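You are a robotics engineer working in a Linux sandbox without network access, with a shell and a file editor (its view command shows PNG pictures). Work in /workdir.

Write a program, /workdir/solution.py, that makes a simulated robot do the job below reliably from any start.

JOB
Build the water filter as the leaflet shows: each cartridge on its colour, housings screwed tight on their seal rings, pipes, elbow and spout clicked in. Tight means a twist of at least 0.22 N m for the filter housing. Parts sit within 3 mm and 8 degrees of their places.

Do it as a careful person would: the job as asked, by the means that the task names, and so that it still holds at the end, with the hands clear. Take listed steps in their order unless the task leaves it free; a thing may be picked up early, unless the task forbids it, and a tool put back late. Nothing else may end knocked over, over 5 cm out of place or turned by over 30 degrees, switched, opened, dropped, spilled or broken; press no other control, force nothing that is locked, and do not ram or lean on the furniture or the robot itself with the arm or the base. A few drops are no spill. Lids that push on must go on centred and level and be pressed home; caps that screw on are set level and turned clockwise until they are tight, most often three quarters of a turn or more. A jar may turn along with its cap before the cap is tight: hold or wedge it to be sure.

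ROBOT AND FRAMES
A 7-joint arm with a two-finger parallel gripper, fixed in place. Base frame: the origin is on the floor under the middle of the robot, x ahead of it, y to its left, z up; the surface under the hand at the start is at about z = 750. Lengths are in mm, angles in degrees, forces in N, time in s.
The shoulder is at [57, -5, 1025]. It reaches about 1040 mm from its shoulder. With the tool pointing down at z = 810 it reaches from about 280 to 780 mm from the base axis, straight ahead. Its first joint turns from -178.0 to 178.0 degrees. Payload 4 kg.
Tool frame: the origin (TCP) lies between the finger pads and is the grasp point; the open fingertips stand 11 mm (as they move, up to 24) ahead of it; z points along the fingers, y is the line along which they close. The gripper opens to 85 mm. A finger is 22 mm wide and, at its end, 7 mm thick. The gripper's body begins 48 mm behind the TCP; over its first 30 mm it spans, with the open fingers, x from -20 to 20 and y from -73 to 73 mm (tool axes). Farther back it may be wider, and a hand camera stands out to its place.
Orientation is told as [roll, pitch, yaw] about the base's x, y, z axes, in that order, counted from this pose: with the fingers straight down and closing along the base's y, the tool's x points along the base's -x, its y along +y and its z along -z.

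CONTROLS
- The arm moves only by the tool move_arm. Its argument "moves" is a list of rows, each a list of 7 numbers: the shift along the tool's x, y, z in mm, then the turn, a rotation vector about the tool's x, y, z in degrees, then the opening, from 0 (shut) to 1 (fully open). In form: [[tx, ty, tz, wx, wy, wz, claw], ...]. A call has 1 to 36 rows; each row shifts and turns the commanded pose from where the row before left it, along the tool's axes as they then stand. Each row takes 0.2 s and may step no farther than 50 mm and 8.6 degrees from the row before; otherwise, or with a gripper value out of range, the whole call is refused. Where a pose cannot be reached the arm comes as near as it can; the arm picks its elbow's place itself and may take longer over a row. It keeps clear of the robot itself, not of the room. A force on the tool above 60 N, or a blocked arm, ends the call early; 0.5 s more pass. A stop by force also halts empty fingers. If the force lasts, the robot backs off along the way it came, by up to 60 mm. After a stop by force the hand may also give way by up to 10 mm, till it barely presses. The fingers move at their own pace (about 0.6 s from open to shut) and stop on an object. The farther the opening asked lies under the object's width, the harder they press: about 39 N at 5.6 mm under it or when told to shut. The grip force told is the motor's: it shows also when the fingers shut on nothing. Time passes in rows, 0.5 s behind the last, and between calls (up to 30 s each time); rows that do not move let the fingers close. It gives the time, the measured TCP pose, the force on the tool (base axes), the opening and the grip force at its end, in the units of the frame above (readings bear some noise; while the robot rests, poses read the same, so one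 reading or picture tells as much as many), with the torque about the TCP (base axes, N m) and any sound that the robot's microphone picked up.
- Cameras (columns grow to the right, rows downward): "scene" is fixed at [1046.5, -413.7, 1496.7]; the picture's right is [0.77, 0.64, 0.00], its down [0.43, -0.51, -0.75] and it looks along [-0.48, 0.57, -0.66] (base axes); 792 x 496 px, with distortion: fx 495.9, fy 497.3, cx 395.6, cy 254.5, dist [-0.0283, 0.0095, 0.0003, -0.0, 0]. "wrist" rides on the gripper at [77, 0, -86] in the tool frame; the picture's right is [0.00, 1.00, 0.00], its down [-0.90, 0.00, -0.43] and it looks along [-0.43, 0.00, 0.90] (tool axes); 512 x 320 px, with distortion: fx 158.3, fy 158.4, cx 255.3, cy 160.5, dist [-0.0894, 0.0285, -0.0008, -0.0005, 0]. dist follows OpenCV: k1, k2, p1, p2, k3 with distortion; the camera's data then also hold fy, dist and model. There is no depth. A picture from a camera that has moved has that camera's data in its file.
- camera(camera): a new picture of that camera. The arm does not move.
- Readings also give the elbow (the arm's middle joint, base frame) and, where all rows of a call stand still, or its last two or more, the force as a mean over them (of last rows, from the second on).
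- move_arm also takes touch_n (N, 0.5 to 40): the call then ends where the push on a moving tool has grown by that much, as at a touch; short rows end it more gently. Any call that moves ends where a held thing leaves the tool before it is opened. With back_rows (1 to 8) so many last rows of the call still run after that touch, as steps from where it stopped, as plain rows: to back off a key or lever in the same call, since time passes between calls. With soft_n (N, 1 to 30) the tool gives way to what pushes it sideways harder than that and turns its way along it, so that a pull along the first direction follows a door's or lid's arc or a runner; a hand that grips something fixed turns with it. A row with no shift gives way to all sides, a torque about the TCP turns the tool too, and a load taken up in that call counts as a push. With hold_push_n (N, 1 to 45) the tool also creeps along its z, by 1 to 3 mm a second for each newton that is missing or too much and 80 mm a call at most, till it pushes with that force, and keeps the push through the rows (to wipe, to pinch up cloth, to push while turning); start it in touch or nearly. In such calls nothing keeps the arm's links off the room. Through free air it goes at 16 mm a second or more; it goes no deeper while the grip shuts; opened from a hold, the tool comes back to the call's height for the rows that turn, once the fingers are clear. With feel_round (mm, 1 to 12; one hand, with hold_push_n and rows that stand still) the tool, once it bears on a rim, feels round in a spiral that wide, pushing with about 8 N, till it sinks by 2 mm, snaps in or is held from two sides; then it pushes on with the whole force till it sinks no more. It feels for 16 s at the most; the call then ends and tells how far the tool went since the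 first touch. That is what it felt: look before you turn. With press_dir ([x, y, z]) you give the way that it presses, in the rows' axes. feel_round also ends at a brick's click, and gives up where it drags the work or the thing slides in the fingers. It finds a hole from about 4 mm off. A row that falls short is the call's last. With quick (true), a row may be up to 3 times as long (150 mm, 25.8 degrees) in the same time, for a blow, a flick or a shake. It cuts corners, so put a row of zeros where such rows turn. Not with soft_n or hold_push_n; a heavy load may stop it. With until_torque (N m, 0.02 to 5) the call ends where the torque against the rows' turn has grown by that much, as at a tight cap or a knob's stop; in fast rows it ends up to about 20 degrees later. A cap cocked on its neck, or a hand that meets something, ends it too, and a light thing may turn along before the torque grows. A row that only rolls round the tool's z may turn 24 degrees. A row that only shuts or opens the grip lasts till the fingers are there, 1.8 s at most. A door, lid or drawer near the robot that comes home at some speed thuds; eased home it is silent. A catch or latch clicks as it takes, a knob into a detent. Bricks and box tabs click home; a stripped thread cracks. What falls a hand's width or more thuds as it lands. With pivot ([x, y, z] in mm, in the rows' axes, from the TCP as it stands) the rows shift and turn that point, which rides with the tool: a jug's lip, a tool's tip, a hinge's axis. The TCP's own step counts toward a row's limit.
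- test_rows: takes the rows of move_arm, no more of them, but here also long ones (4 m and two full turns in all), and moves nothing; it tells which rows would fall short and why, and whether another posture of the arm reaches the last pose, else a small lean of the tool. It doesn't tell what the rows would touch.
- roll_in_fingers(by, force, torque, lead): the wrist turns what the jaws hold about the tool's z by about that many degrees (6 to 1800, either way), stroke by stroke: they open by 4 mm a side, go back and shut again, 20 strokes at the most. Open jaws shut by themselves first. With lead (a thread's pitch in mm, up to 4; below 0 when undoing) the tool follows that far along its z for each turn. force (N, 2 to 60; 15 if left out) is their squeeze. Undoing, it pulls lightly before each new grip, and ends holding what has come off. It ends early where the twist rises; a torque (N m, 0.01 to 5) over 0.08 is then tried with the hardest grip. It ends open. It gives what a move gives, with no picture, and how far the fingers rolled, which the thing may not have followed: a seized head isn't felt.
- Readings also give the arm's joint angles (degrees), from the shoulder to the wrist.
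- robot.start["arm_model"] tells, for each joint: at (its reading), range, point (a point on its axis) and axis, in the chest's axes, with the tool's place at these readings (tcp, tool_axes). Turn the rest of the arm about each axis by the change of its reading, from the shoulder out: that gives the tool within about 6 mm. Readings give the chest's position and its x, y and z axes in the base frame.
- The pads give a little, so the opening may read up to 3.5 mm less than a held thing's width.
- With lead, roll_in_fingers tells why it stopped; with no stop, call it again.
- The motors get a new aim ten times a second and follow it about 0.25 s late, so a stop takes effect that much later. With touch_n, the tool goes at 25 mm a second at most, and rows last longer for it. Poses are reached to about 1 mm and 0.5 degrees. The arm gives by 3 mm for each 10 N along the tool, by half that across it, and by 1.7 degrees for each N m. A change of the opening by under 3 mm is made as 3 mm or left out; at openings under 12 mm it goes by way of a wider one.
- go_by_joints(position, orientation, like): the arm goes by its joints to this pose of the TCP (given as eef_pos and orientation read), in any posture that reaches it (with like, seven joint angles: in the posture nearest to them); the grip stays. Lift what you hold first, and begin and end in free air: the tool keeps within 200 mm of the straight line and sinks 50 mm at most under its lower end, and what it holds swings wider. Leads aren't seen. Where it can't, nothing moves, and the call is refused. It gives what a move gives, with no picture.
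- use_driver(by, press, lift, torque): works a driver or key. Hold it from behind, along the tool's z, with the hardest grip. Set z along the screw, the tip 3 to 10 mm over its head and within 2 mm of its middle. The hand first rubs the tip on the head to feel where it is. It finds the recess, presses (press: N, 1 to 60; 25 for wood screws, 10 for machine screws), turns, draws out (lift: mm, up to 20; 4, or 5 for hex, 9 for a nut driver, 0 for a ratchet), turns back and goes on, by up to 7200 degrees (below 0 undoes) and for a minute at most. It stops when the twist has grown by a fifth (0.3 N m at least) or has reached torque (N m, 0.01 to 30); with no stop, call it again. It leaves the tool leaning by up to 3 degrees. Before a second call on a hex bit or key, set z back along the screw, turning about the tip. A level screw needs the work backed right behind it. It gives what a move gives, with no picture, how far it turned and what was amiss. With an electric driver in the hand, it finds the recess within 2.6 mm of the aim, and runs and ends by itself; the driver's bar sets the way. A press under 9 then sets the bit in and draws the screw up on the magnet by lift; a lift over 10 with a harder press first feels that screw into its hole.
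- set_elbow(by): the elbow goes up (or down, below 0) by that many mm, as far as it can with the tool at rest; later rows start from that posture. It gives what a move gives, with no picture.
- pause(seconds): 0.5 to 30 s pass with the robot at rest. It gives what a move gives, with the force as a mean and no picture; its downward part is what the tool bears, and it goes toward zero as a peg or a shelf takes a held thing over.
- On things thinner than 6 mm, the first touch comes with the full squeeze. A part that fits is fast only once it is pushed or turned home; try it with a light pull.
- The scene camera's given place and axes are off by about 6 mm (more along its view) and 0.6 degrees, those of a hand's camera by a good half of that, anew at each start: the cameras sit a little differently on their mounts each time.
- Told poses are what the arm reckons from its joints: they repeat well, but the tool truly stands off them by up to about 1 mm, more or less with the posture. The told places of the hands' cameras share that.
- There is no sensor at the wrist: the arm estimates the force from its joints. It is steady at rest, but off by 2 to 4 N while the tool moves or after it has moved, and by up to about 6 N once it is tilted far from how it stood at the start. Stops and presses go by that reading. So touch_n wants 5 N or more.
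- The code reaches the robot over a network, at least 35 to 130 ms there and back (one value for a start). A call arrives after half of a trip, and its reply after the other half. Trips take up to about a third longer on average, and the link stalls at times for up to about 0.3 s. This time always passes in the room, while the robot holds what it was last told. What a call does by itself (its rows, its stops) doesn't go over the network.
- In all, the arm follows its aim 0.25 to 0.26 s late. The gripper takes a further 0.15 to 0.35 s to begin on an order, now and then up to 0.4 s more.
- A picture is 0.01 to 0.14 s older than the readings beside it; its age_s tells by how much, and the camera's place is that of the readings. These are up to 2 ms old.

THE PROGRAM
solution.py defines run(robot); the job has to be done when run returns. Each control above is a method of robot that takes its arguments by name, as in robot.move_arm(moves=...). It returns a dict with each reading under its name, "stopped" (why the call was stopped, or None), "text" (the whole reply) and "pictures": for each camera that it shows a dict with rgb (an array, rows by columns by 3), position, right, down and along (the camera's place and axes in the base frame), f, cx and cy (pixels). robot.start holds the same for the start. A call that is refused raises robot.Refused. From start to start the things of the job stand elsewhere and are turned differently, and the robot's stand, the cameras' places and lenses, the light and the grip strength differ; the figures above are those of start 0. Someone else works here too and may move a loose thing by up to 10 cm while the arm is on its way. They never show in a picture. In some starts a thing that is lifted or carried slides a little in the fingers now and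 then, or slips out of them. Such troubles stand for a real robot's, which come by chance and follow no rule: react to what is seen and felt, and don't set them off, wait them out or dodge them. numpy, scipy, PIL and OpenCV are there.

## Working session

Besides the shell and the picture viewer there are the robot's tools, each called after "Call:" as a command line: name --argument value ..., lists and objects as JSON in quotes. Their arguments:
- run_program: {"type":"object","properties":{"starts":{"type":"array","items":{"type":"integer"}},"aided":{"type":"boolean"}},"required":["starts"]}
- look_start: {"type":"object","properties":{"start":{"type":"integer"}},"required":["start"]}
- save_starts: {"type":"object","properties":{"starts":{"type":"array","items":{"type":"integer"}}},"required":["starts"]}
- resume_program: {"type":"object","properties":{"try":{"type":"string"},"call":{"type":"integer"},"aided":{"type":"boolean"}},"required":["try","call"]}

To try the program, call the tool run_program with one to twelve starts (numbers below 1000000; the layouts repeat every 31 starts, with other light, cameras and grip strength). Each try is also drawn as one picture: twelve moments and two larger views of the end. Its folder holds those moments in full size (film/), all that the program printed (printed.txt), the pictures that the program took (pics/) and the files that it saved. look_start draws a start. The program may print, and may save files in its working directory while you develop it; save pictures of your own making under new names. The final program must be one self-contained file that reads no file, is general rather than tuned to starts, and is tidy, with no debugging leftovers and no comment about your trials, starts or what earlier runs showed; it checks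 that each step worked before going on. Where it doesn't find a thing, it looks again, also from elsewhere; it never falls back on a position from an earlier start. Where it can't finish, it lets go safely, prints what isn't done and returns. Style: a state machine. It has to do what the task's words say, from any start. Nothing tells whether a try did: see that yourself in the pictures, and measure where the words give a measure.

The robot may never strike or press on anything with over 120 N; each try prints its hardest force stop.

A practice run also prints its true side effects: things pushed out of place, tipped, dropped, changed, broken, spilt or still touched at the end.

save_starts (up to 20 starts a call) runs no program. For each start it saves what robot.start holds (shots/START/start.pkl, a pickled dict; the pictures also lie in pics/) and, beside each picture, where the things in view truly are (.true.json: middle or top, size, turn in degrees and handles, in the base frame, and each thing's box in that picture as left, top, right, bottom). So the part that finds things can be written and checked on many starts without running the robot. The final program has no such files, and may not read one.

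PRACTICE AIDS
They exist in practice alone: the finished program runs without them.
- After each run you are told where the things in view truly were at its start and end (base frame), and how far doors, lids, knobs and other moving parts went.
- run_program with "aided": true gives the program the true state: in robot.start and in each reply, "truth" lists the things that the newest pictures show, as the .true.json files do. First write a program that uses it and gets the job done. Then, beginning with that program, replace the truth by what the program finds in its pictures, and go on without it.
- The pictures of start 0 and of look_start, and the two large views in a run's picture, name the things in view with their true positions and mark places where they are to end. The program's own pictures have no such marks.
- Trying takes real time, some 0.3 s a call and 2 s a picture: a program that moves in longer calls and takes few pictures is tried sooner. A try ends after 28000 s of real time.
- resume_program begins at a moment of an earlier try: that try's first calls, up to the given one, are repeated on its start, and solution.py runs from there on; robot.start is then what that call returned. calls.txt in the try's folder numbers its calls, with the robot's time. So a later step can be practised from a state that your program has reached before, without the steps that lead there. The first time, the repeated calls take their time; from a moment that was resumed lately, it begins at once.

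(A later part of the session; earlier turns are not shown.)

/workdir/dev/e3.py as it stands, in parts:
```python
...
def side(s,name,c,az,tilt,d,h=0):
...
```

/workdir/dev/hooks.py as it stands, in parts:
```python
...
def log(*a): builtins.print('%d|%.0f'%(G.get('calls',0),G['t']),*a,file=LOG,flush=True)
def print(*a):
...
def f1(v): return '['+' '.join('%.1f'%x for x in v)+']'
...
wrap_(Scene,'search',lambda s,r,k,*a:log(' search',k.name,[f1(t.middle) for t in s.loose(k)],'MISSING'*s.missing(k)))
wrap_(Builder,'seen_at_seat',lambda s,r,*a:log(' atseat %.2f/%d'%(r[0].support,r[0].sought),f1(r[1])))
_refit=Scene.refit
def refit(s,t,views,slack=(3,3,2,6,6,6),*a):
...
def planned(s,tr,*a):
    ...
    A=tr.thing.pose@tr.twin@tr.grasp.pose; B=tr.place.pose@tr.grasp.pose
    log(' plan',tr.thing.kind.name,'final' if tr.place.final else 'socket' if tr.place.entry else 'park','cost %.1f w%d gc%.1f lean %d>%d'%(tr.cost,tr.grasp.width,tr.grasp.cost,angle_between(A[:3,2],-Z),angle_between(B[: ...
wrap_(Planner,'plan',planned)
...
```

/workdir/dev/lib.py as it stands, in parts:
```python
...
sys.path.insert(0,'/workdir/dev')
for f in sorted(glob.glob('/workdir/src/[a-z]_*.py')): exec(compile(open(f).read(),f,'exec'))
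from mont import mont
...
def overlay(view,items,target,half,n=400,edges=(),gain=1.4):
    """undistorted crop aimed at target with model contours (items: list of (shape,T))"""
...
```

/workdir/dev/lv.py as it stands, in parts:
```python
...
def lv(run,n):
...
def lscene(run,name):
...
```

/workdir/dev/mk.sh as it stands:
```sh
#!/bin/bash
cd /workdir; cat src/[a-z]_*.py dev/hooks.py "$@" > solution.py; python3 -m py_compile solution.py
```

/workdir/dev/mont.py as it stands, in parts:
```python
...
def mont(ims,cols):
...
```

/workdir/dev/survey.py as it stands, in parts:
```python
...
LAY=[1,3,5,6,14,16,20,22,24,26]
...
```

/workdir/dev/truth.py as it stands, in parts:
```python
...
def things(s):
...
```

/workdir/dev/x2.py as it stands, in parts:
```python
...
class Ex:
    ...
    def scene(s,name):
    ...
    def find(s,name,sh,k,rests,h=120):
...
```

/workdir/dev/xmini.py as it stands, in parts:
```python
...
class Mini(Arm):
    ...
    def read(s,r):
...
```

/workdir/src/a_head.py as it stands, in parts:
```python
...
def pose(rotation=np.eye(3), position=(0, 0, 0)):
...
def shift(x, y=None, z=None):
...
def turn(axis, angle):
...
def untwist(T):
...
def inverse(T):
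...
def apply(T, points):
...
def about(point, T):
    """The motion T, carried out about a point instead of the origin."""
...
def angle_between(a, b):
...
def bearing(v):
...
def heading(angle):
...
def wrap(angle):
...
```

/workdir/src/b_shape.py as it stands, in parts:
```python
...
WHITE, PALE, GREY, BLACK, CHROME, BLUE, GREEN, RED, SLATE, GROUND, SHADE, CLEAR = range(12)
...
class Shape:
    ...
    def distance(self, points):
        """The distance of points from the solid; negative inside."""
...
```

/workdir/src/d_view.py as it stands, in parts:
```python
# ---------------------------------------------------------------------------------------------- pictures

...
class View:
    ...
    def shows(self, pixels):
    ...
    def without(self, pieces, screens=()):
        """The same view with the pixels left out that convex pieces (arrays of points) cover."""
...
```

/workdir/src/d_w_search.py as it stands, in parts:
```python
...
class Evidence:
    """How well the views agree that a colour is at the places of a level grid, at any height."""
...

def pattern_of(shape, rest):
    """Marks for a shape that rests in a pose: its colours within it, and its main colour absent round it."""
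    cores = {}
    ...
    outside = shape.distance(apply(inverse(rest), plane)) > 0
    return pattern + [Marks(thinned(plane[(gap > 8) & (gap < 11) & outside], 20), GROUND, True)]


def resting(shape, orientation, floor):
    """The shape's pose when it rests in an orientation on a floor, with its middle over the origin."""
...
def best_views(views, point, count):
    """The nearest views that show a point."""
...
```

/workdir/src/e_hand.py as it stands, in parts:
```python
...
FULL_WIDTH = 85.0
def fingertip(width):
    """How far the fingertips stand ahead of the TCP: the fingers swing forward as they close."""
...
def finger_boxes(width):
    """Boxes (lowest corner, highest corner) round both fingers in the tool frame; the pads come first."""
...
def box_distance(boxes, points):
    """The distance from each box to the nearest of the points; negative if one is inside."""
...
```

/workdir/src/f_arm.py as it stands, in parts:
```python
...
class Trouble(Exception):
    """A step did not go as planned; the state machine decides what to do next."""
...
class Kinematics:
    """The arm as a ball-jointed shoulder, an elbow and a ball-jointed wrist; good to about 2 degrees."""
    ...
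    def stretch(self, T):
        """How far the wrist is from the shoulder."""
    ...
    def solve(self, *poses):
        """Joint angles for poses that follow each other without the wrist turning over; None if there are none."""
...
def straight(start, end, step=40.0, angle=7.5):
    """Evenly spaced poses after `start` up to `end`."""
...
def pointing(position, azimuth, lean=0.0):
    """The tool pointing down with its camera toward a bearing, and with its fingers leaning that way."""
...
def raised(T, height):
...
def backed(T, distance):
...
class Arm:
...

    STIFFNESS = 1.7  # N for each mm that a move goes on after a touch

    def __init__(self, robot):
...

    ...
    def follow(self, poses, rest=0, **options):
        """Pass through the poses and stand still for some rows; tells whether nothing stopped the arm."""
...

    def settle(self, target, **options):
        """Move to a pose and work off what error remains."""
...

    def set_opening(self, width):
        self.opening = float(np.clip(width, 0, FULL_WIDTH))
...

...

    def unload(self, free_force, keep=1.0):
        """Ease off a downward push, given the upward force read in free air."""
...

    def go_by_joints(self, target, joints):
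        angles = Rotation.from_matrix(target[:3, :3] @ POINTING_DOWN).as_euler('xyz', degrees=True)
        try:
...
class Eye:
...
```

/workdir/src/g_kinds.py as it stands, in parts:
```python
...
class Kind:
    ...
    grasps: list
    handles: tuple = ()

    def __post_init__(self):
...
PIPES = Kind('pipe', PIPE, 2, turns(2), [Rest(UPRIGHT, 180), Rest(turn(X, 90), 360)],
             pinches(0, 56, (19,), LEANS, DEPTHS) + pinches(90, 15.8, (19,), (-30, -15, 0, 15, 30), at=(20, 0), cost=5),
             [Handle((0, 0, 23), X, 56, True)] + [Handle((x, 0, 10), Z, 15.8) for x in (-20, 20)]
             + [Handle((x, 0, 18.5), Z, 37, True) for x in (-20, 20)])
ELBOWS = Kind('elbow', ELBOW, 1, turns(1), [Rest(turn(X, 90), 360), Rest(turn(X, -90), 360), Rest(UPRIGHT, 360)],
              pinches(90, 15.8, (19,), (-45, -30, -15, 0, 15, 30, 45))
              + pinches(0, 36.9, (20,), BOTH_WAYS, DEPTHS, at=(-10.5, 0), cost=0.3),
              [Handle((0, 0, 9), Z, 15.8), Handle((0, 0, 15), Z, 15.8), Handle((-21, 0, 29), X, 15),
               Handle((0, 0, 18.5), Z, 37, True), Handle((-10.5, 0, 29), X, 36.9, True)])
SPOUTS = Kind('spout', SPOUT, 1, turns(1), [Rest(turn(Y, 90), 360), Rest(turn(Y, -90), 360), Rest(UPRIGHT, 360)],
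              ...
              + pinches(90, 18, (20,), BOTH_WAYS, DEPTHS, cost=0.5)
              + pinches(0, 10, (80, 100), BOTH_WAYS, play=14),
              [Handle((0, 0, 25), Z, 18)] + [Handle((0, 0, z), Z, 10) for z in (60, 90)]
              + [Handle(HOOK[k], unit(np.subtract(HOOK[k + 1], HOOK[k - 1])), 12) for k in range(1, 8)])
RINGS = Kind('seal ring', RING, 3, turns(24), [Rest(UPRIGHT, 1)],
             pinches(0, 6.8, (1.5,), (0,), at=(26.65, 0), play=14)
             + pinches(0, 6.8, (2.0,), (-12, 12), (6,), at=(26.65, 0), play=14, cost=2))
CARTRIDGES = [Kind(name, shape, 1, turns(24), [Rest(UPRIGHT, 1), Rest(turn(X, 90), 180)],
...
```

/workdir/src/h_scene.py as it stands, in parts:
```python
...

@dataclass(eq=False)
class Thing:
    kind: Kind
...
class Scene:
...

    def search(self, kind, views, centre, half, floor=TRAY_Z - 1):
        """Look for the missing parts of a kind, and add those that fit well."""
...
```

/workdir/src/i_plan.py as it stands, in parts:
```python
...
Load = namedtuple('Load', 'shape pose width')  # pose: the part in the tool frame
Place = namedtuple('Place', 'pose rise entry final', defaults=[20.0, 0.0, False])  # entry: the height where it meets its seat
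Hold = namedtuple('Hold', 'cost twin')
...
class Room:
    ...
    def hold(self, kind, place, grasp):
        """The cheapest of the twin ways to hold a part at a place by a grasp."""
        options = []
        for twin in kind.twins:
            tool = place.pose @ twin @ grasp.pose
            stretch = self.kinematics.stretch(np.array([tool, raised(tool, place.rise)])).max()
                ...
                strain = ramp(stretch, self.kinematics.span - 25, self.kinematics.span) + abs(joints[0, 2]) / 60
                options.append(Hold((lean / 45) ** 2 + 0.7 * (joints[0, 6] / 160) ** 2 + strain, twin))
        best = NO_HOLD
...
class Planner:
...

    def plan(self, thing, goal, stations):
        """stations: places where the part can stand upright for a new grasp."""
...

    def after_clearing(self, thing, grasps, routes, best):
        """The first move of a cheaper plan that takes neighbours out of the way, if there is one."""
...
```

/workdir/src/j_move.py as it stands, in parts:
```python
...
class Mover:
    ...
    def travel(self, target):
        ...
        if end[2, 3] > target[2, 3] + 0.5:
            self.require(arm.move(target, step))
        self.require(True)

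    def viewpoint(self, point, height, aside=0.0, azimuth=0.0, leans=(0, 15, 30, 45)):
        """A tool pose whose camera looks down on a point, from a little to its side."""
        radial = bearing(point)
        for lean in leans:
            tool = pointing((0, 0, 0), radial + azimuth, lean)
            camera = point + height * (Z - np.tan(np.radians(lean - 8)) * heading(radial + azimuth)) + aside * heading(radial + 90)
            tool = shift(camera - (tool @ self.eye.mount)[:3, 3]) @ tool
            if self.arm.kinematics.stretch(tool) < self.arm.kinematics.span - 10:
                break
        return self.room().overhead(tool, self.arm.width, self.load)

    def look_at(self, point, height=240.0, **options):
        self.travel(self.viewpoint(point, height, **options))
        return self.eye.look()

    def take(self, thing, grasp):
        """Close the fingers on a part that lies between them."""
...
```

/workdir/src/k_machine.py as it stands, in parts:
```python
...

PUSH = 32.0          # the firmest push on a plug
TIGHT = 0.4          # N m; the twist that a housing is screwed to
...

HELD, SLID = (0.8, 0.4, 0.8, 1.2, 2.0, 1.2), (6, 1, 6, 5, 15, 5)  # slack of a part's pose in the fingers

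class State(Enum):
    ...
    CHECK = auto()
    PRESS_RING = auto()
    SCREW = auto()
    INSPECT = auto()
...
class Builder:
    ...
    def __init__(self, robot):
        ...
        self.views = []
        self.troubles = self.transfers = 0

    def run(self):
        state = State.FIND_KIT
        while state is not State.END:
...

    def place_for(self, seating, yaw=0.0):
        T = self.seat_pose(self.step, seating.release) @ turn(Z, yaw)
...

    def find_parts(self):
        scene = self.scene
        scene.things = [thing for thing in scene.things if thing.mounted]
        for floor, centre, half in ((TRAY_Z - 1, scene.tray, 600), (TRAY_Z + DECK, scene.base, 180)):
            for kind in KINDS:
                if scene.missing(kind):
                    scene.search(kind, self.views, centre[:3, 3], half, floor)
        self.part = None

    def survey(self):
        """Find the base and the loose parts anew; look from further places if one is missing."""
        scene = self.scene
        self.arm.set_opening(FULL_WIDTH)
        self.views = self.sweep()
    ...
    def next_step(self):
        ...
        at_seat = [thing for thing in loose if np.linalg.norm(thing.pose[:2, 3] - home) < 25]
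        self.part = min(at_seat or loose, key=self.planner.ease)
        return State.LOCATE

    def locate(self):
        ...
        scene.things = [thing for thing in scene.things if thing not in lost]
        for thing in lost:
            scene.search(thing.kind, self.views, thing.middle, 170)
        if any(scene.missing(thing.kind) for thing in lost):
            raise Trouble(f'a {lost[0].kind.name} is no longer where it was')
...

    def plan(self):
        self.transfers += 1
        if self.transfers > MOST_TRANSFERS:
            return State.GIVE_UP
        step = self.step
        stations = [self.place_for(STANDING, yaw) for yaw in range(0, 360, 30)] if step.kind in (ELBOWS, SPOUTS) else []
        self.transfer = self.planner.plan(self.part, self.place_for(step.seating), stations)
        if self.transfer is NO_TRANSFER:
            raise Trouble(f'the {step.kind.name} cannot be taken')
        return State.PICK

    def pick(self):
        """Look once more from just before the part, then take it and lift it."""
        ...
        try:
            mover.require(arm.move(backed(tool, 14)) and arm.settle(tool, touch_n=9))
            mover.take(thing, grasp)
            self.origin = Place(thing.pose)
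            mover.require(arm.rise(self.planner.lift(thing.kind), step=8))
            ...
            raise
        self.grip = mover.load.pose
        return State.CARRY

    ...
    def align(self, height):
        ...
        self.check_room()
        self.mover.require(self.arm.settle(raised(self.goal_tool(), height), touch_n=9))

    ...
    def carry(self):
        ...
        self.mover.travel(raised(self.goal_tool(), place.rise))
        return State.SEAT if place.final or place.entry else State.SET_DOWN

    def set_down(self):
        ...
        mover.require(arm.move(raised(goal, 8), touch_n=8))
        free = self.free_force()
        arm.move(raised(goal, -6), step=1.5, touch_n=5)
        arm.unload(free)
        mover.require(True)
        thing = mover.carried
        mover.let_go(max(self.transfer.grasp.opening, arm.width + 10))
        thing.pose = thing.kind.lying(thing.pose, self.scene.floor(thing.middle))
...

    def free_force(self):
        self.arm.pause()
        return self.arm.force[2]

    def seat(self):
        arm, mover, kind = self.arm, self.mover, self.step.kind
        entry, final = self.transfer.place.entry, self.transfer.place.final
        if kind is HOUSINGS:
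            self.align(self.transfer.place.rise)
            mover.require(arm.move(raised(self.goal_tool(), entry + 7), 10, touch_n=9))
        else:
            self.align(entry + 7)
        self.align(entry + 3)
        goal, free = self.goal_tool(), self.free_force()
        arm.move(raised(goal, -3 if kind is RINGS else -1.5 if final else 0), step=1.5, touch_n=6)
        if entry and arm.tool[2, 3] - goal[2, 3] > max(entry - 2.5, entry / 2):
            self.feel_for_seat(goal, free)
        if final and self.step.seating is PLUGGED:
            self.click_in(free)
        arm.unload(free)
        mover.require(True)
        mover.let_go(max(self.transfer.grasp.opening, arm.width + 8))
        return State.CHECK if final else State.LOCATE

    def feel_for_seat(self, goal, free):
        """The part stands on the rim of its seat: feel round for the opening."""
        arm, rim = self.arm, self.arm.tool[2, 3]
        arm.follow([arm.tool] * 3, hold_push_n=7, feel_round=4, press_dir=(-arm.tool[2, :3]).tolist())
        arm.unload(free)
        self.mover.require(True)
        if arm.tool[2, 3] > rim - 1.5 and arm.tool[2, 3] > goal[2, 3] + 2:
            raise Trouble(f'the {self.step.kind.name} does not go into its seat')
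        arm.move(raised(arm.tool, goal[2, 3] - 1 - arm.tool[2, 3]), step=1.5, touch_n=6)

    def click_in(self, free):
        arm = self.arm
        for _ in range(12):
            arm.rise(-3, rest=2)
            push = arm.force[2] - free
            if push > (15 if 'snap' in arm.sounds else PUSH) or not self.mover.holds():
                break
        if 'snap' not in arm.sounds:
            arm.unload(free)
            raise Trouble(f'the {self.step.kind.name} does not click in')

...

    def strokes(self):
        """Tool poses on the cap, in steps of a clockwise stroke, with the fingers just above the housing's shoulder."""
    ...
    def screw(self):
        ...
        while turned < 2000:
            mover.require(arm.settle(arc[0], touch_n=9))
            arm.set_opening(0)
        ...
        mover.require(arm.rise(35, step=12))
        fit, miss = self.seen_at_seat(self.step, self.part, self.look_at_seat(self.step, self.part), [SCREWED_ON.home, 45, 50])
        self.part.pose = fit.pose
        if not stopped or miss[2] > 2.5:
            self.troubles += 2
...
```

View /workdir/dev/z.png

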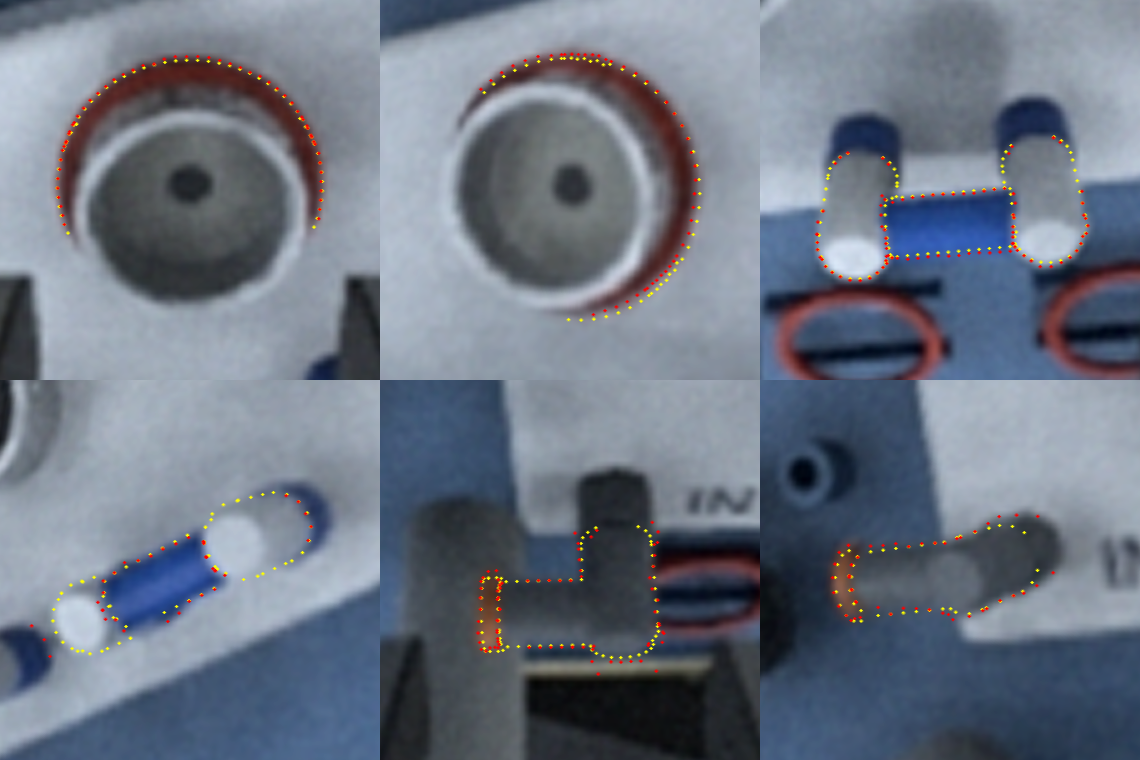

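```bash
cd /workdir; cat > dev/ed.py <<'EOF'
def sub(f,a,b,n=1):
    f='/workdir/'+f if '/' in f else '/workdir/src/'+f+'.py'
    s=open(f).read(); assert s.count(a)>=1,(f,a[:80]); open(f,'w').write(s.replace(a,b) if n==0 else s.replace(a,b,n))
def between(f,a,b,new):
    """replace from marker a up to (not including) marker b"""
    f='/workdir/'+f if '/' in f else '/workdir/src/'+f+'.py'
    s=open(f).read(); i=s.index(a); j=s.index(b,i+1) if b else len(s); open(f,'w').write(s[:i]+new+s[j:])
EOF
python3 - <<'EOF'
import sys; sys.path.insert(0,'/workdir/dev')
from ed import *
# ---- arm
sub('f_arm',"""    STIFFNESS = 1.7  # N for each mm that a move goes on after a touch
""","""    GIVE = np.array([0.12, 0.12, 0.5])  # mm by which to yield for each newton on the tool
""")
between('f_arm','    def settle(','    def set_opening','')
between('f_arm','    def unload(','    def go_by_joints','''    def free_force(self):
        """The force that is read while the tool touches nothing."""
        self.pause()
        return self.force

    def unload(self, free):
        """Yield until the tool hardly presses."""
        for _ in range(4):
            if self.force[2] - free[2] < 3:
                return
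            self.move(shift(self.GIVE * (self.force - free - Z)) @ self.tool, 4, rest=2)

    def sink(self, goal, free, firmest, until):
        """Go down in short steps, yielding sideways, until the tool is so far above the goal or pushes that hard."""
        heard = len(self.sounds)
        for _ in range(24):
            load, left = self.force - free, goal[:3, 3] - self.tool[:3, 3]
            if -left[2] < until or load[2] > firmest or 'snap' in self.sounds[heard:]:
                break
            self.move(shift(*self.GIVE[:2] * load[:2] * (load[2] > 2.5), -3) @ self.tool, rest=2)
        return self.tool[2, 3] - goal[2, 3] < until

    def rock(self, pivot, radius):
        """Circle round and twist a little, to ease what the tool holds into an opening."""
        circle = [about(pivot, shift(radius * heading(angle)) @ turn(Z, 1.5 * heading(2 * angle)[1])) for angle in range(0, 721, 60)]
        self.follow([T @ self.tool for T in circle] + [self.tool], rest=2)

''')
# ---- kinds
sub('g_kinds','''@dataclass(eq=False)
class Kind:''','''def prods(width, height, tilts=(0, 10, -10, 20, -20, 30, -30)):
    """Ways to bear on a part from above with the lowest edges of the fingertips, which stand along its x axis."""
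    tools = [shift(0, 0, height) @ pointing((0, 0, 0), azimuth, tilt) @ shift(11 * np.sign(tilt), 0, -fingertip(width))
             for azimuth in (90, -90) for tilt in tilts]
    return [Grasp(tool, width, width, 0.0) for tool in tools]


@dataclass(eq=False)
class Kind:''')
sub('g_kinds',"    handles: tuple = ()\n","    pushes: tuple = ()  # ways to press the part home\n    handles: tuple = ()\n    swivels: bool = False  # it can be turned in its socket\n")
sub('g_kinds',"""at=(20, 0), cost=5),
""","""at=(20, 0), cost=5),
             prods(33, 37),
""")
sub('g_kinds',"""at=(-10.5, 0), cost=0.3),
""","""at=(-10.5, 0), cost=0.3),
              [push._replace(pose=twin @ push.pose) for push in prods(0, 37) for twin in turns(8)[:4]],
""")
sub('g_kinds',"Handle((-10.5, 0, 29), X, 36.9, True)])","Handle((-10.5, 0, 29), X, 36.9, True)], swivels=True)")
sub('g_kinds',"""              + pinches(0, 10, (80, 100), BOTH_WAYS, play=14),
""","""              + pinches(0, 10, (80, 100), BOTH_WAYS, play=14),
              [grasp._replace(width=0) for closing in range(0, 180, 30) for grasp in pinches(closing, 10, (44,), BOTH_WAYS, play=14)],
""")
sub('g_kinds',"for k in range(1, 8)])","for k in range(1, 8)], swivels=True)")
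sub('g_kinds',"play=14, cost=2))","play=14, cost=2),\n             prods(50.5, 5, (0, 10, -10, 20, -20)))")
# ---- planner
sub('i_plan',"Place = namedtuple('Place', 'pose rise entry final', defaults=[20.0, 0.0, False])  # entry: the height where it meets its seat",
 "Place = namedtuple('Place', 'pose rise seat', defaults=[20.0, False])  # rise: how far the way up from it must be free")
sub('i_plan','''        """The cheapest of the twin ways to hold a part at a place by a grasp."""
        options = []
        for twin in kind.twins:
''','''        """The cheapest of the twin ways to hold a part at a place by a grasp; one that swivels fits its seat any way round."""
        options, twins = [], [(twin, 0.0) for twin in kind.twins]
        if place.seat and kind.swivels:
            twins += [(turn(Z, yaw), REGRASP + abs(yaw) / 120) for yaw in range(-165, 181, 15) if yaw]
        for twin, extra in twins:
''')
sub('i_plan',"Hold((lean / 45) ** 2","Hold(extra + (lean / 45) ** 2")
between('i_plan','    def plan(self','    def after_clearing','''    def plan(self, thing, goal):
        kind, room, grasps = thing.kind, self.room(thing), thing.kind.grasps_for(thing.pose)
        for other, height in product(self.scene.things, np.linspace(0, goal.rise, 3)):
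            if other is not thing and not other.mounted and kind.shape.distance(apply(inverse(raised(goal.pose, height)), other.skin)).min() < 1:
                return self.aside(other, goal.pose[:3, 3])
        starts = self.starts(thing, grasps)
        routes = [self.route(room, kind, goal, grasp) for grasp in kind.grasps] + [NO_ROUTE] * (len(grasps) - len(kind.grasps))
        best = self.cheapest(thing, grasps, starts, routes)
        if best.cost > (REGRASP + 2) * (2 if kind.swivels else 1):
            usable = [i for i, hold in enumerate(starts) if hold.twin is not None]
            parked = self.by_way_of(room, kind, grasps, routes, room.parking_places(kind, thing.pose, 3), usable, DETOUR)
            best = self.cheapest(thing, grasps, starts, parked)
        return self.after_clearing(thing, grasps, routes, best)

    def push(self, thing, home):
        """The best way to press a part home, and the tool's pose once it is there."""
        room = self.room(thing)
        options = [(room.hold(thing.kind, Place(home), push), push) for push in thing.kind.pushes]
        hold, push = min(options, key=lambda option: option[0].cost)
        if hold.twin is None:
            raise Trouble(f'the {thing.kind.name} cannot be pressed')
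        return push, home @ hold.twin @ push.pose

    def swivel(self, thing, angle):
        """The grasp, and the tool's poses, that turn a seated part by as much of an angle as one stroke can."""
        room, options = self.room(thing), []
        for grasp in thing.kind.grasps:
            start = room.hold(thing.kind, Place(thing.pose, 0.0), grasp)
            for whole in (angle, angle - 360 * np.sign(angle)) if start.twin is not None else ():
                tools = [thing.pose @ turn(Z, part) @ grasp.pose for part in np.linspace(0, whole, 2 + int(abs(whole) / 6))]
                free = list(takewhile(lambda T: self.kinematics.solve(tools[0], T) is not None and room.hand_gap(T, grasp.width) > 0, tools))
                while len(free) > 1 and np.isinf(end := room.access(free[-1], grasp, 0.0)):
                    free.pop()
                left = abs(whole) * (len(tools) - len(free)) / (len(tools) - 1)
                if len(free) > 1:
                    options.append((start.cost + grasp.cost + end + abs(whole) / 120 + (left > 0) * (REGRASP + left / 15), grasp, free))
        if not options:
            raise Trouble(f'the {thing.kind.name} cannot be turned')
        return min(options, key=lambda option: option[0])[1:]

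''')
# ---- mover
sub('j_move',"            self.require(arm.move(target, step))\n        self.require(True)","            self.require(arm.move(target, 15, touch_n=15))\n        self.require(True)")
between('j_move','    def viewpoint(','    def look_at','''    def viewpoint(self, point, height, aside=0.0, azimuth=0.0, leans=(0, 15, 30, 45)):
        """A tool pose whose camera looks down on a point, from a little to its side."""
        kinematics, radial = self.arm.kinematics, bearing(point)
        for facing in radial + azimuth * np.array([1, 0.75, 0.5, 0]):
            for lean in leans:
                tool = pointing((0, 0, 0), facing, lean)
                camera = point + height * (Z - np.tan(np.radians(lean - 8)) * heading(facing)) + aside * heading(radial + 90)
                tool = shift(camera - (tool @ self.eye.mount)[:3, 3]) @ tool
                if kinematics.stretch(tool) < kinematics.span - 10:
                    break
            tool = self.room().overhead(tool, self.arm.width, self.load)
            if kinematics.solve(tool) is not None:
                break
        return tool

''')
between('j_move','    def take(',None,'''    def close_on(self, thing, grasp, tool):
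        """Come at a part along the fingers and close them on it."""
        arm = self.arm
        self.require(arm.move(backed(tool, 14)) and arm.move(tool, 7, rest=1, touch_n=9))
        arm.set_opening(0)
        arm.pause()
        if not -4.5 < arm.width - grasp.width < 4:
            closed = arm.width
            arm.set_opening(grasp.opening)
            raise Trouble(f'the fingers closed to {closed:.0f} mm, not on the {thing.kind.name}')
        held = inverse(arm.tool) @ thing.pose
        self.carried, self.load = thing, Load(thing.kind.shape, shift(0, -(held @ grasp.pose)[1, 3], 0) @ held, arm.width)

    def let_go(self):
        """Open the fingers as far as there is room, and draw them back."""
        arm, room, thing = self.arm, self.room(), self.carried
        skin = apply(self.load.pose, self.load.shape.skin)
        way = [arm.tool, *straight(arm.tool, backed(arm.tool, STAND_OFF), 15)]

        def clear(width):
            own = min(box_distance(finger_boxes(width), skin + [0, 0, back]).min() for back in range(0, int(STAND_OFF), 6))
            return min(own - 2, *(room.hand_gap(T, width) for T in way), 3.0)

        thing.pose = arm.tool @ self.load.pose
        self.carried = self.load = None
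        arm.set_opening(max((min(arm.width + play, FULL_WIDTH) for play in (20, 15, 10)), key=clear))
        self.require(arm.move(backed(arm.tool, STAND_OFF), 12))
''')
# ---- machine
between('k_machine','PUSH = 32.0','HELD, SLID','''LIGHT_PUSH, HELD_PUSH, FIRM_PUSH = 9.0, 24.0, 36.0
TIGHT = 0.4          # N m; the twist that a housing is screwed to
PITCH = 3.0
MOST_TROUBLES, MOST_TRANSFERS = 8, 14

# Heights of a part's foot over the base's: where it ends, where the hand takes it, where it counts as entered and where
# it meets its seat; and its free way above.
Seating = namedtuple('Seating', 'home release entered rim rise')
PLUGGED = Seating(38.3, 38.3, 45.0, SOCKET_TOP, 27.0)
SLIPPED_ON = Seating(DECK, NECK_TOP - 1.5, NECK_TOP - 0.3, NECK_TOP, 20.0)
LOWERED_IN = Seating(DECK, DECK, DECK + 1.5, NECK_TOP, 35.0)
SCREWED_ON = Seating(40.5, 49.6, 51.0, NECK_TOP, 98.0)
Step = namedtuple('Step', 'kind at seating')

''')
sub('k_machine',"    PRESS_RING = auto()\n","    PRESS = auto()\n    SWIVEL = auto()\n")
sub('k_machine',"        self.troubles = self.transfers = 0\n\n","        self.troubles = self.transfers = 0\n        self.pressed = False\n\n")
between('k_machine','    def place_for(','    # ---------','''    def offset(self, step, T):
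        """How far a part's pose is from its place: a shift and a rotation vector in the base's frame."""
        homes = [self.seat_pose(step, step.seating.home) @ twin for twin in step.kind.twins]
        return min((untwist(inverse(self.scene.base) @ T @ inverse(home) @ self.seat_pose(step, step.seating.home)) - [*step.at, step.seating.home, 0, 0, 0]
                    for home in homes), key=lambda miss: np.linalg.norm(miss[3:]))

    def entered(self, step, T):
        """Whether a part with this pose stands in its seat, home or not."""
        miss, lean = self.offset(step, T), angle_between(T[:3, 2], Z)
        if step.kind is RINGS:
            return np.hypot(*miss[:2]) < 4 and lean < 25 and miss[2] + DECK < NECK_TOP + 4
        return np.hypot(*miss[:2]) < 4 and lean < 12 and miss[2] + step.seating.home < step.seating.entered + 3.5

    def count_attempt(self, weight=1):
        self.transfers += weight
        if self.transfers > MOST_TRANSFERS:
            self.troubles = MOST_TROUBLES
            raise Trouble(f'the {self.step.kind.name} has been tried too often')

''')
sub('k_machine',"""        self.part = min(at_seat or loose, key=self.planner.ease)
        return State.LOCATE""","""        self.part = min(at_seat or loose, key=self.planner.ease)
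        return State.CHECK if self.entered(self.step, self.part.pose) else State.LOCATE""")
between('k_machine','    def plan(self','    def pick(','''    def plan(self):
        self.count_attempt()
        seating = self.step.seating
        self.transfer = self.planner.plan(self.part, Place(self.seat_pose(self.step, seating.release), seating.rise, True))
        if self.transfer is NO_TRANSFER:
            raise Trouble(f'the {self.step.kind.name} cannot be taken')
        return State.PICK

''')
sub('k_machine',"""            mover.require(arm.move(backed(tool, 14)) and arm.settle(tool, touch_n=9))
            mover.take(thing, grasp)
""","""            mover.close_on(thing, grasp, tool)
""")
sub('k_machine',"        self.grip = mover.load.pose\n        return State.CARRY","        self.grip, self.pressed = mover.load.pose, False\n        return State.CARRY")
sub('k_machine',"self.mover.require(self.arm.settle(raised(self.goal_tool(), height), touch_n=9))","self.mover.require(self.arm.move(raised(self.goal_tool(), height), 7, rest=1, touch_n=9))")
sub('k_machine',"return State.SEAT if place.final or place.entry else State.SET_DOWN","return State.SEAT if place.seat else State.SET_DOWN")
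sub('k_machine',"""        free = self.free_force()
        arm.move(raised(goal, -6), step=1.5, touch_n=5)
        arm.unload(free)
        mover.require(True)
        thing = mover.carried
        mover.let_go(max(self.transfer.grasp.opening, arm.width + 10))""","""        free = arm.free_force()
        arm.sink(goal, free, 3.5, -8)
        arm.unload(free)
        mover.require(True)
        thing = mover.carried
        mover.let_go()""")
between('k_machine','    def free_force(','    def strokes(','''    def seat(self):
        """Bring the part into its seat, click it in if it is a plug, and let it go."""
        arm, mover, seating = self.arm, self.mover, self.step.seating
        rim, entered = seating.rim - seating.release, seating.entered - seating.release
        if seating is SCREWED_ON:
            self.align(seating.rise - 4)
            mover.require(arm.move(raised(self.goal_tool(), rim + 15), 10, touch_n=9))
        for _ in range(3):
            self.align(rim + 7)
            self.align(rim + 2)
            goal, free = self.goal_tool(), arm.free_force()
            if self.ease_in(goal, free, entered):
                break
            arm.unload(free)
            mover.require(arm.move(raised(arm.tool, goal[2, 3] + rim + 15 - arm.tool[2, 3]), 5))
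        else:
            raise Trouble(f'the {self.step.kind.name} does not go into its seat')
        if seating is PLUGGED:
            arm.sink(goal, free, HELD_PUSH, -3)
        arm.unload(free)
        mover.require(True)
        mover.let_go()
        return State.CHECK

    def ease_in(self, goal, free, height):
        """Lower the part to a height above its goal; where it binds, rock it under a light push."""
        arm, push = self.arm, LIGHT_PUSH if self.step.seating is PLUGGED else LIGHT_PUSH / 2
        for radius in (1.2, 1.8, 2.6):
            if arm.sink(goal, free, push, height):
                return True
            self.mover.require(True)
            arm.rock(apply(arm.tool @ self.mover.load.pose, (0, 0, 0)), radius)
        return arm.sink(goal, free, push, height)

    def seen_at_seat(self, step, part, views):
        """The best fit of a part that stands upright in its seat, at any of the heights that it can have there."""
        seating, yaw = step.seating, self.offset(step, part.pose)[5] if step.kind.swivels else 0.0
        heights = np.arange(seating.home, seating.rim + 2, 4.5)
        slack = (1.0, 1.0, 2, 8, 8, 1) if step.kind is RINGS else (0.5, 0.5, 2, 1, 1, 10 if step.kind.swivels else 1)
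        fits = [self.scene.refit(Thing(step.kind, self.seat_pose(step, height) @ turn(Z, yaw + more)), views, slack, (4, 3, 2, 2), part)
                for height in heights for more in ((0, -15, 15) if step.kind.swivels else (0,))]
        return max(fits, key=lambda fit: fit.support)

    def look_at_seat(self, step, first=()):
        views = list(first) + [self.mover.look_at(self.seat_pose(step, DECK)[:3, 3], 225, aside=aside) for aside in (90, -90)[len(first):]]
        fit = self.scene.refit_base(views)
        if fit.support > LIKELY:
            self.scene.move_base(fit.pose)
        return views

    def check(self):
        """See that the part is in its seat, and what it still needs."""
        step, part, arm = self.step, self.part, self.arm
        here = [self.eye.look()] if np.linalg.norm(arm.tool[:3, 3] - part.middle) < 160 else []
        self.views = self.look_at_seat(step, here)
        fit = self.seen_at_seat(step, part, self.views)
        part.pose, miss = fit.pose, self.offset(step, fit.pose)
        if fit.support < 0.35 or not self.entered(step, fit.pose):
            raise Trouble(f'the {step.kind.name} is not in its seat')
        if step.seating is SCREWED_ON:
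            return State.SCREW
        if step.seating is SLIPPED_ON and not self.pressed and miss[2] + np.hypot(*miss[3:5]) / 2 > 3:
            return State.PRESS
        if step.seating is PLUGGED and 'snap' not in arm.sounds and not (self.pressed and miss[2] < 2.2):
            return State.PRESS
        if step.kind.swivels and abs(miss[5]) > 3:
            return State.SWIVEL
        return self.step_done()

    def step_done(self):
        self.part.pose, self.part.mounted = self.seat_pose(self.step, self.step.seating.home), True
        self.done.append(self.part)
        self.troubles = self.transfers = 0
        self.planner.failed.clear()
        self.arm.sounds = ''
        return State.NEXT_STEP

    def upright_at_home(self):
        yaw = self.offset(self.step, self.part.pose)[5] if self.step.kind.swivels else 0.0
        return self.seat_pose(self.step, self.step.seating.home) @ turn(Z, yaw)

    def press(self):
        """Push a ring down its neck, or a plug home, with the fingertips."""
        arm, mover, plug = self.arm, self.mover, self.step.seating is PLUGGED
        self.count_attempt(3)
        push, goal = self.planner.push(self.part, self.upright_at_home())
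        above = raised(goal, 10 if plug else 20)
        arm.set_opening(push.opening)
        mover.travel(backed(above, STAND_OFF))
        mover.require(arm.move(above, 7, touch_n=9))
        arm.set_opening(push.width)
        free = arm.free_force()
        arm.sink(goal, free, FIRM_PUSH if plug else LIGHT_PUSH + 4, -6)
        self.pressed = arm.force[2] - free[2] > FIRM_PUSH if plug else arm.tool[2, 3] - goal[2, 3] < 1.5
        arm.unload(free)
        arm.set_opening(push.opening)
        mover.require(arm.rise(5) and arm.move(backed(arm.tool, STAND_OFF), 12))
        return State.CHECK

    def swivel(self):
        """Turn the part in its socket to point the way that the leaflet shows."""
        arm, mover, part = self.arm, self.mover, self.part
        self.count_attempt(2)
        part.pose = self.upright_at_home()
        grasp, tools = self.planner.swivel(part, -self.offset(self.step, part.pose)[5])
        arm.set_opening(grasp.opening)
        mover.travel(backed(tools[0], STAND_OFF))
        mover.close_on(part, grasp, tools[0])
        arm.follow(tools[1:], rest=1, touch_n=15)
        mover.let_go()
        return State.CHECK

''')
sub('k_machine',"mover.require(arm.settle(arc[0], touch_n=9))","mover.require(arm.move(arc[0], 7, touch_n=9))")
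sub('k_machine',"""        fit, miss = self.seen_at_seat(self.step, self.part, self.look_at_seat(self.step, self.part), [SCREWED_ON.home, 45, 50])
        self.part.pose = fit.pose
        if not stopped or miss[2] > 2.5:""","""        self.part.pose = self.seen_at_seat(self.step, self.part, self.look_at_seat(self.step)).pose
        if not stopped or self.offset(self.step, self.part.pose)[2] > 2.5:""")
sub('dev/hooks.py',"log(' atseat %.2f/%d'%(r[0].support,r[0].sought),f1(r[1]))","log(' atseat %.2f/%d'%(r.support,r.sought),f1(s.offset(a[0],r.pose)))")
sub('dev/hooks.py',"'final' if tr.place.final else 'socket' if tr.place.entry else 'park'","'seat yaw %d'%wrap(bearing(tr.place.pose[:3,0])-bearing(s.scene.base[:3,0])) if tr.place.seat else 'park'")
EOF
cat dev/t2.py; cat dev/t1.py
```

```text
exec(open('/workdir/dev/survey.py').read().split("if __name")[0])
def load(s):
    d=pickle.load(open(f'dev/scene{s}.pkl','rb')); sc=Scene(); sc.base,sc.tray,sc.leaflet=d['base'],d['tray'],d['leaflet']; sc.things=[Thing(KINDS[k],T) for k,T in d['things']]
    V,B=survey(s); sc.map_ground(V[1:])
    for t in sc.things: t.pose=sc.measure(t,V[1:]).pose
    return sc
for s in [int(a) for a in sys.argv[1:]] or LAY:
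    sc=load(s); kin=Kinematics(pickle.load(open(f'shots/{s}/start.pkl','rb'))); P=Planner(sc,kin); o='L%d g%d '%(s,len(sc.ground)); t0=time.time()
    steps=[(PIPES,a,40,25,10) for a in PIPE_SEATS]+[(ELBOWS,INLET,40,25,10)]+[(RINGS,a,52.9,20,0) for a in NECKS]+[(k,a,36,35,17) for k,a in zip(CARTRIDGES,NECKS)]+[(HOUSINGS,a,49.6,100,3.4) for a in NECKS]+[(SPOUTS,OUTLET,40,25,10)]
    for kind,at,z,rise,entry in steps:
        goal=Place(sc.base@shift(*at,z),rise,entry,True)
        st=[Place(sc.base@shift(*at,45)@turn(Z,y),25,5) for y in range(30,360,30)] if kind in(ELBOWS,SPOUTS) else []
        th=None
        for n in range(7):
            tr=min((P.plan(t,goal,st) for t in ([th] if th else sc.loose(kind)[:1])),key=lambda t:t.cost)
            th=th or sc.loose(kind)[0]
            if not np.isfinite(tr.cost): o+=kind.name[:3]+':NONE '; th.pose=goal.pose; th.mounted=True; break
            a=tr.thing.pose@tr.twin@tr.grasp.pose; b=tr.place.pose@tr.grasp.pose
            o+='%s%s(%.1f w%d %d>%d) '%(tr.thing.kind.name[:3],'' if tr.place.final else '-sock' if tr.place.entry else '-park',tr.cost,tr.grasp.width,angle_between(a[:3,2],-Z),angle_between(b[:3,2],-Z)) if tr.cost>2.5 or not tr.place.final or n else ''
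            tr.thing.pose=tr.place.pose
            if not tr.place.final and not tr.place.entry:
                k=tr.thing.kind; T=k.squared(tr.thing.pose); r=max(k.rests,key=lambda r:r.orientation[2,:3]@T[2,:3]); R=pose(T[:3,:3])@aligning(r.orientation[2,:3],T[2,:3]); m=tr.thing.middle
                tr.thing.pose=shift(*m[:2],0)@resting(k.shape,R,sc.floor(m))
            if tr.place.final: tr.thing.mounted=True; tr.thing.pose=sc.base@shift(*at,{RINGS:36,HOUSINGS:40.5}.get(kind,z)); break
    print(o,'t%.0f'%(time.time()-t0),flush=True)
exec(open('/workdir/dev/survey.py').read().split("if __name")[0])
NM={'pipe':'link pipe','elbow':'inlet elbow','spout':'filter spout','housing':'filter housing'}
print([(k.name,len(k.grasps)) for k in KINDS])
for s in [int(a) for a in sys.argv[1:]] or LAY:
    U,_=survey(s,False); sc=Scene(); t0=time.time(); T=things(s); B0=tpose([t for t in T if t['name']=='filter base'][0],755)
    sv=View(pickle.load(open(f'shots/{s}/start.pkl','rb'))['pictures']['scene'])
    f=sc.locate_base([sv],(500,150),600); g=sc.locate_base([U[1]],f.pose[:3,3],300)
    o='L%d scene %.2f %s high %.2f %s t%.0f'%(s,f.support,untwist(inverse(B0)@f.pose)[[0,1,5]].round(),g.support,untwist(inverse(B0)@g.pose)[[0,1,5]].round(),time.time()-t0)
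    V,B=survey(s); V=V[1:]; sc.base=B; t0=time.time(); sc.locate_surroundings(V)
    o+=' tray %s'%untwist(inverse(B)@sc.tray)[[0,1,5]].round(1)+' leaf %s'%(None if sc.leaflet is None else untwist(inverse(sc.tray)@sc.leaflet@shift(0,96,0))[[0,1,5]].round())+' t%.0f\n  '%(time.time()-t0); t0=time.time()
    for k in KINDS:
        sc.search(k,V,sc.tray[:3,3],520); C=np.array([t['centre'] for t in T if t['name']==NM.get(k.name,k.name)])
        o+=k.name[:3]+''.join(' %.0f/%d'%(np.linalg.norm(C-t.middle,axis=1).min(),100*sc.refit(t,V).support) for t in sc.loose(k))+' MISSING'*sc.missing(k)+'; '
    print(o,'t%.0f'%(time.time()-t0),flush=True)
    pickle.dump(dict(base=sc.base,tray=sc.tray,leaflet=sc.leaflet,things=[(KINDS.index(t.kind),t.pose) for t in sc.things]),open(f'dev/scene{s}.pkl','wb'))
```

```bash
cd /workdir; python3 - <<'EOF'
import sys; sys.path.insert(0,'/workdir/dev')
from ed import *
between('k_machine','    def offset(','    def entered(','''    def offset(self, step, T):
        """How far a part's pose is from its place: a shift and a rotation vector."""
        home = self.seat_pose(step, step.seating.home)
        return min((untwist(inverse(home) @ T @ twin) for twin in step.kind.twins), key=lambda miss: np.linalg.norm(miss[3:]))

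''')
sub('d_w_search','''def pattern_of(shape, rest):
    """Marks for a shape that rests in a pose: its colours within it, and its main colour absent round it."""''','''def pattern_of(shape, rest, around):
    """Marks for a shape that rests in a pose: its colours within it, and another colour round it."""''')
sub('d_w_search',"& outside], 20), GROUND, True)]","& outside], 20), around, True)]")
between('h_scene','    def search(',None,'''    def search(self, kind, views, centre, half, on_deck=False, leaning=False):
        """Look for the missing parts of a kind, and add those that fit well; leaning ones take longer to find."""
        floor, around = (TRAY_Z + DECK, WHITE) if on_deck else (TRAY_Z - 1, GROUND)
        known = [piece for thing in self.things for piece in thing.pieces] + ([] if on_deck else self.fixtures())
        evidence = Evidence([view.without(known) for view in views], centre, half)
        guesses = []
        for rest in kind.rests:
            placed = resting(kind.shape, rest.orientation, floor + (RAIL_TOP if kind is RINGS else 0))
            yaws = np.arange(0, rest.period, 10 if kind.shape.reach > 60 else 15)
            guesses += [Thing(kind, guess.pose @ placed) for guess in evidence.search(pattern_of(kind.shape, placed, around), yaws, self.missing(kind) + 2)
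                        if guess.score > (0.03 if leaning else 0.08)]
        if leaning:
            slant = min(25.0, 900 / kind.shape.reach)
            guesses = [Thing(kind, raised(about(guess.middle, turn(heading(axis), slant)), 5) @ guess.pose)
                       for guess in guesses for axis in range(0, 360, 60)]
        fits = [self.refit(guess, views, (4, 4, 4, 10, 10, 8)) for guess in guesses]
        for fit in sorted(fits, key=lambda each: -each.support):
            thing = Thing(kind, fit.pose)
            twice = any(np.linalg.norm(thing.middle - other.middle) < 8 for other in self.loose(kind))
            if fit.support > LIKELY and self.missing(kind) and not twice and self.plausible(thing):
                self.things.append(thing)

    def find_missing(self, views, centre, half):
        """Search on the tray and the table, then on the base, and at last for parts that lean on something."""
        for leaning, on_deck, kind in product((False, True), (False, True), KINDS):
            if self.missing(kind):
                self.search(kind, views, *((self.base[:3, 3], 180) if on_deck else (centre, half)), on_deck, leaning)


''')
between('k_machine','    def find_parts(','    def survey(','''    def find_parts(self):
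        """Find the parts that are not yet mounted; the step's part may already stand in its seat."""
        scene, self.part = self.scene, None
        scene.things = [thing for thing in scene.things if thing.mounted]
        if self.transfers:
            step = self.step
            fit = max((self.seen_at_seat(step, Thing(step.kind, self.seat_pose(step, DECK) @ turn(Z, yaw)), self.views)
                       for yaw in range(0, 360 if step.kind.swivels else 1, 45)), key=lambda each: each.support)
            if fit.support > LIKELY:
                scene.things.append(Thing(step.kind, fit.pose))
        scene.find_missing(self.views, scene.tray[:3, 3], 600)

''')
sub('k_machine',"""        for thing in lost:
            scene.search(thing.kind, self.views, thing.middle, 170)
""","""        for thing in lost:
            scene.search(thing.kind, self.views, thing.middle, 170)
""")
EOF
cat > dev/t5.py <<'EOF'
exec(open('/workdir/dev/lv.py').read().split("if __name__")[0])
run='010_start6'
sc,kin,part,d=lscene(run,'step2'); sc.things=[t for t in sc.things if t.kind is not ELBOWS]
V=[lv(run,n) for n in range(int(sys.argv[1]),int(sys.argv[2])+1)]
sc.move_base(sc.refit_base(V).pose)
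for leaning in (False,True):
    t0=time.time(); sc.search(ELBOWS,V,sc.base[:3,3],180,True,leaning); print([(t.middle,t.pose[2,:3],sc.refit(t,V).support) for t in sc.loose(ELBOWS)],time.time()-t0)
    if sc.loose(ELBOWS): t=sc.loose(ELBOWS)[0]; sc.things.remove(t)
cv2.imwrite('dev/z.png',mont([overlay(v,[(ELBOW,t.pose)],t.middle,42,n=330,gain=1.2) for v in best_views(V,t.middle,3)],3))
EOF
sed -n 294,326p runs/010_start6/log.txt | grep view | tr '\n' ' '; python3 dev/t5.py 47 56
```

```text
231|343   view 41 234|346   view 42 237|349   view 43 240|352   view 44 243|355   view 45 246|359   view 46 249|362   view 47 252|366   view 48 255|369   view 49 258|373   view 50 [(array([466.34, 352.02, 802.99]), array([ 0.09, -0.96, -0.26]), 0.5831282630605259)] 0.635343074798584
[(array([466.31, 351.72, 803.41]), array([ 0.17, -0.97, -0.18]), 0.5863303917458104)] 3.022221326828003
```

```bash
cd /workdir; cat > dev/t2.py <<'EOF'
exec(open('/workdir/dev/survey.py').read().split("if __name")[0])
def load(s):
    d=pickle.load(open(f'dev/scene{s}.pkl','rb')); sc=Scene(); sc.base,sc.tray,sc.leaflet=d['base'],d['tray'],d['leaflet']; sc.things=[Thing(KINDS[k],T) for k,T in d['things']]
    V,B=survey(s); sc.map_ground(V[1:])
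    for t in sc.things: t.pose=sc.measure(t,V[1:]).pose
    return sc
def simulate(sc,kin,name,only=None):
    P=Planner(sc,kin); o=name+' '; t0=time.time()
    steps=[(PIPES,a,PLUGGED) for a in PIPE_SEATS]+[(ELBOWS,INLET,PLUGGED)]+[(RINGS,a,SLIPPED_ON) for a in NECKS]+[(k,a,LOWERED_IN) for k,a in zip(CARTRIDGES,NECKS)]+[(HOUSINGS,a,SCREWED_ON) for a in NECKS]+[(SPOUTS,OUTLET,PLUGGED)]
    for kind,at,S in steps:
        goal=Place(sc.base@shift(*at,S.release),S.rise,True); home=sc.base@shift(*at,S.home)
        th=min(sc.loose(kind),key=P.ease)
        for n in range(7):
            if only and kind not in only: break
            t1=time.time(); tr=P.plan(th,goal); dt=time.time()-t1
            if not np.isfinite(tr.cost): o+=kind.name[:3]+':NONE '; break
            a=tr.thing.pose@tr.twin@tr.grasp.pose; b=tr.place.pose@tr.grasp.pose
            o+='%s%s(%.1f w%d %d>%d%s) '%(tr.thing.kind.name[:3],'' if tr.place.seat else '-park',tr.cost,tr.grasp.width,angle_between(a[:3,2],-Z),angle_between(b[:3,2],-Z),' t%d'%dt if dt>8 else '') if tr.cost>2.5 or not tr.place.seat or n else ''
            tr.thing.pose=tr.place.pose
            if not tr.place.seat: tr.thing.pose=tr.thing.kind.lying(tr.thing.pose,sc.floor(tr.thing.middle)); continue
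            for k in range(5):
                yaw=untwist(inverse(home)@th.pose)[5]
                if not kind.swivels or abs(yaw)<3: break
                try: g,tools=P.swivel(th,-yaw)
                except Trouble: o+='NOSWIVEL '; break
                th.pose=tools[-1]@inverse(g.pose); o+='sw%d(w%d l%d) '%(yaw,g.width,angle_between(tools[0][:3,2],-Z))
            break
        if kind.pushes:
            try: P.push(th,home)
            except Trouble: o+='NOPUSH:%s '%kind.name
        th.mounted=True; th.pose=home
    print(o,'t%.0f'%(time.time()-t0),flush=True)
if __name__=='__main__':
  for s in [int(a) for a in sys.argv[1:]] or LAY:
    simulate(load(s),Kinematics(pickle.load(open(f'shots/{s}/start.pkl','rb'))),'L%d'%s)
EOF
(python3 dev/t2.py 1 3 5 6 14 > /tmp/a.txt 2>&1 &) ; python3 dev/t2.py 16 20 22 24 26; sleep 20; cat /tmp/a.txt
```

```text
L16 pip(6.0 w15 15>15) elb-park(13.4 w15 6>6) elb(7.9 w36 44>44) sw-89(w36 l14) sed-park(19.7 w38 0>0 t9) min-park(19.7 w38 0>0 t9) min-park(19.7 w38 0>0 t9) min-park(19.7 w38 0>0 t8) min-park(19.7 w38 0>0 t8) min-park(19.7 w38 0>0 t8) min-park(19.7 w38 0>0 t9) hou-park(19.8 w33 0>0 t8) car-park(19.8 w38 0>0) min-park(19.8 w38 0>0 t8) hou-park(19.8 w33 0>0 t8) hou-park(19.8 w33 0>0) hou-park(19.8 w33 0>0 t8) hou-park(19.8 w33 0>0) hou-park(19.8 w33 0>0) min-park(19.8 w38 0>0) min-park(19.8 w38 0>0) min-park(19.8 w38 0>0) min-park(19.8 w38 0>0) min-park(19.8 w38 0>0) min-park(19.8 w38 0>0) spo:NONE  t183
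L20 elb-park(14.6 w36 15>15) elb(7.7 w36 60>30) sw-29(w15 l0) hou-park(19.4 w33 0>0 t8) hou-park(19.4 w33 0>0 t11) car-park(19.4 w38 0>0 t15) min-park(19.4 w38 0>0 t16) hou-park(19.4 w33 0>0 t17) hou-park(19.4 w33 0>0 t16) hou-park(19.4 w33 0>0 t16) sed-park(19.4 w38 0>0 t18) sed-park(19.4 w38 0>0 t13) sed-park(19.4 w38 0>0 t14) sed-park(19.4 w38 0>0 t14) sed-park(19.4 w38 0>0 t16) sed-park(19.4 w38 0>0 t14) sed-park(19.4 w38 0>0 t14) hou-park(19.7 w33 0>0) hou-park(19.7 w33 0>0) hou-park(19.7 w33 0>0) hou-park(19.7 w33 0>0) hou-park(19.7 w33 0>0) hou-park(19.7 w33 0>0) hou-park(19.7 w33 0>0) spo(8.2 w18 33>59) sw89(w10 l0)  t287
Still running in the background as job /tmp/bash_jobs.1000/75855c09d967 (pid 3892).
```

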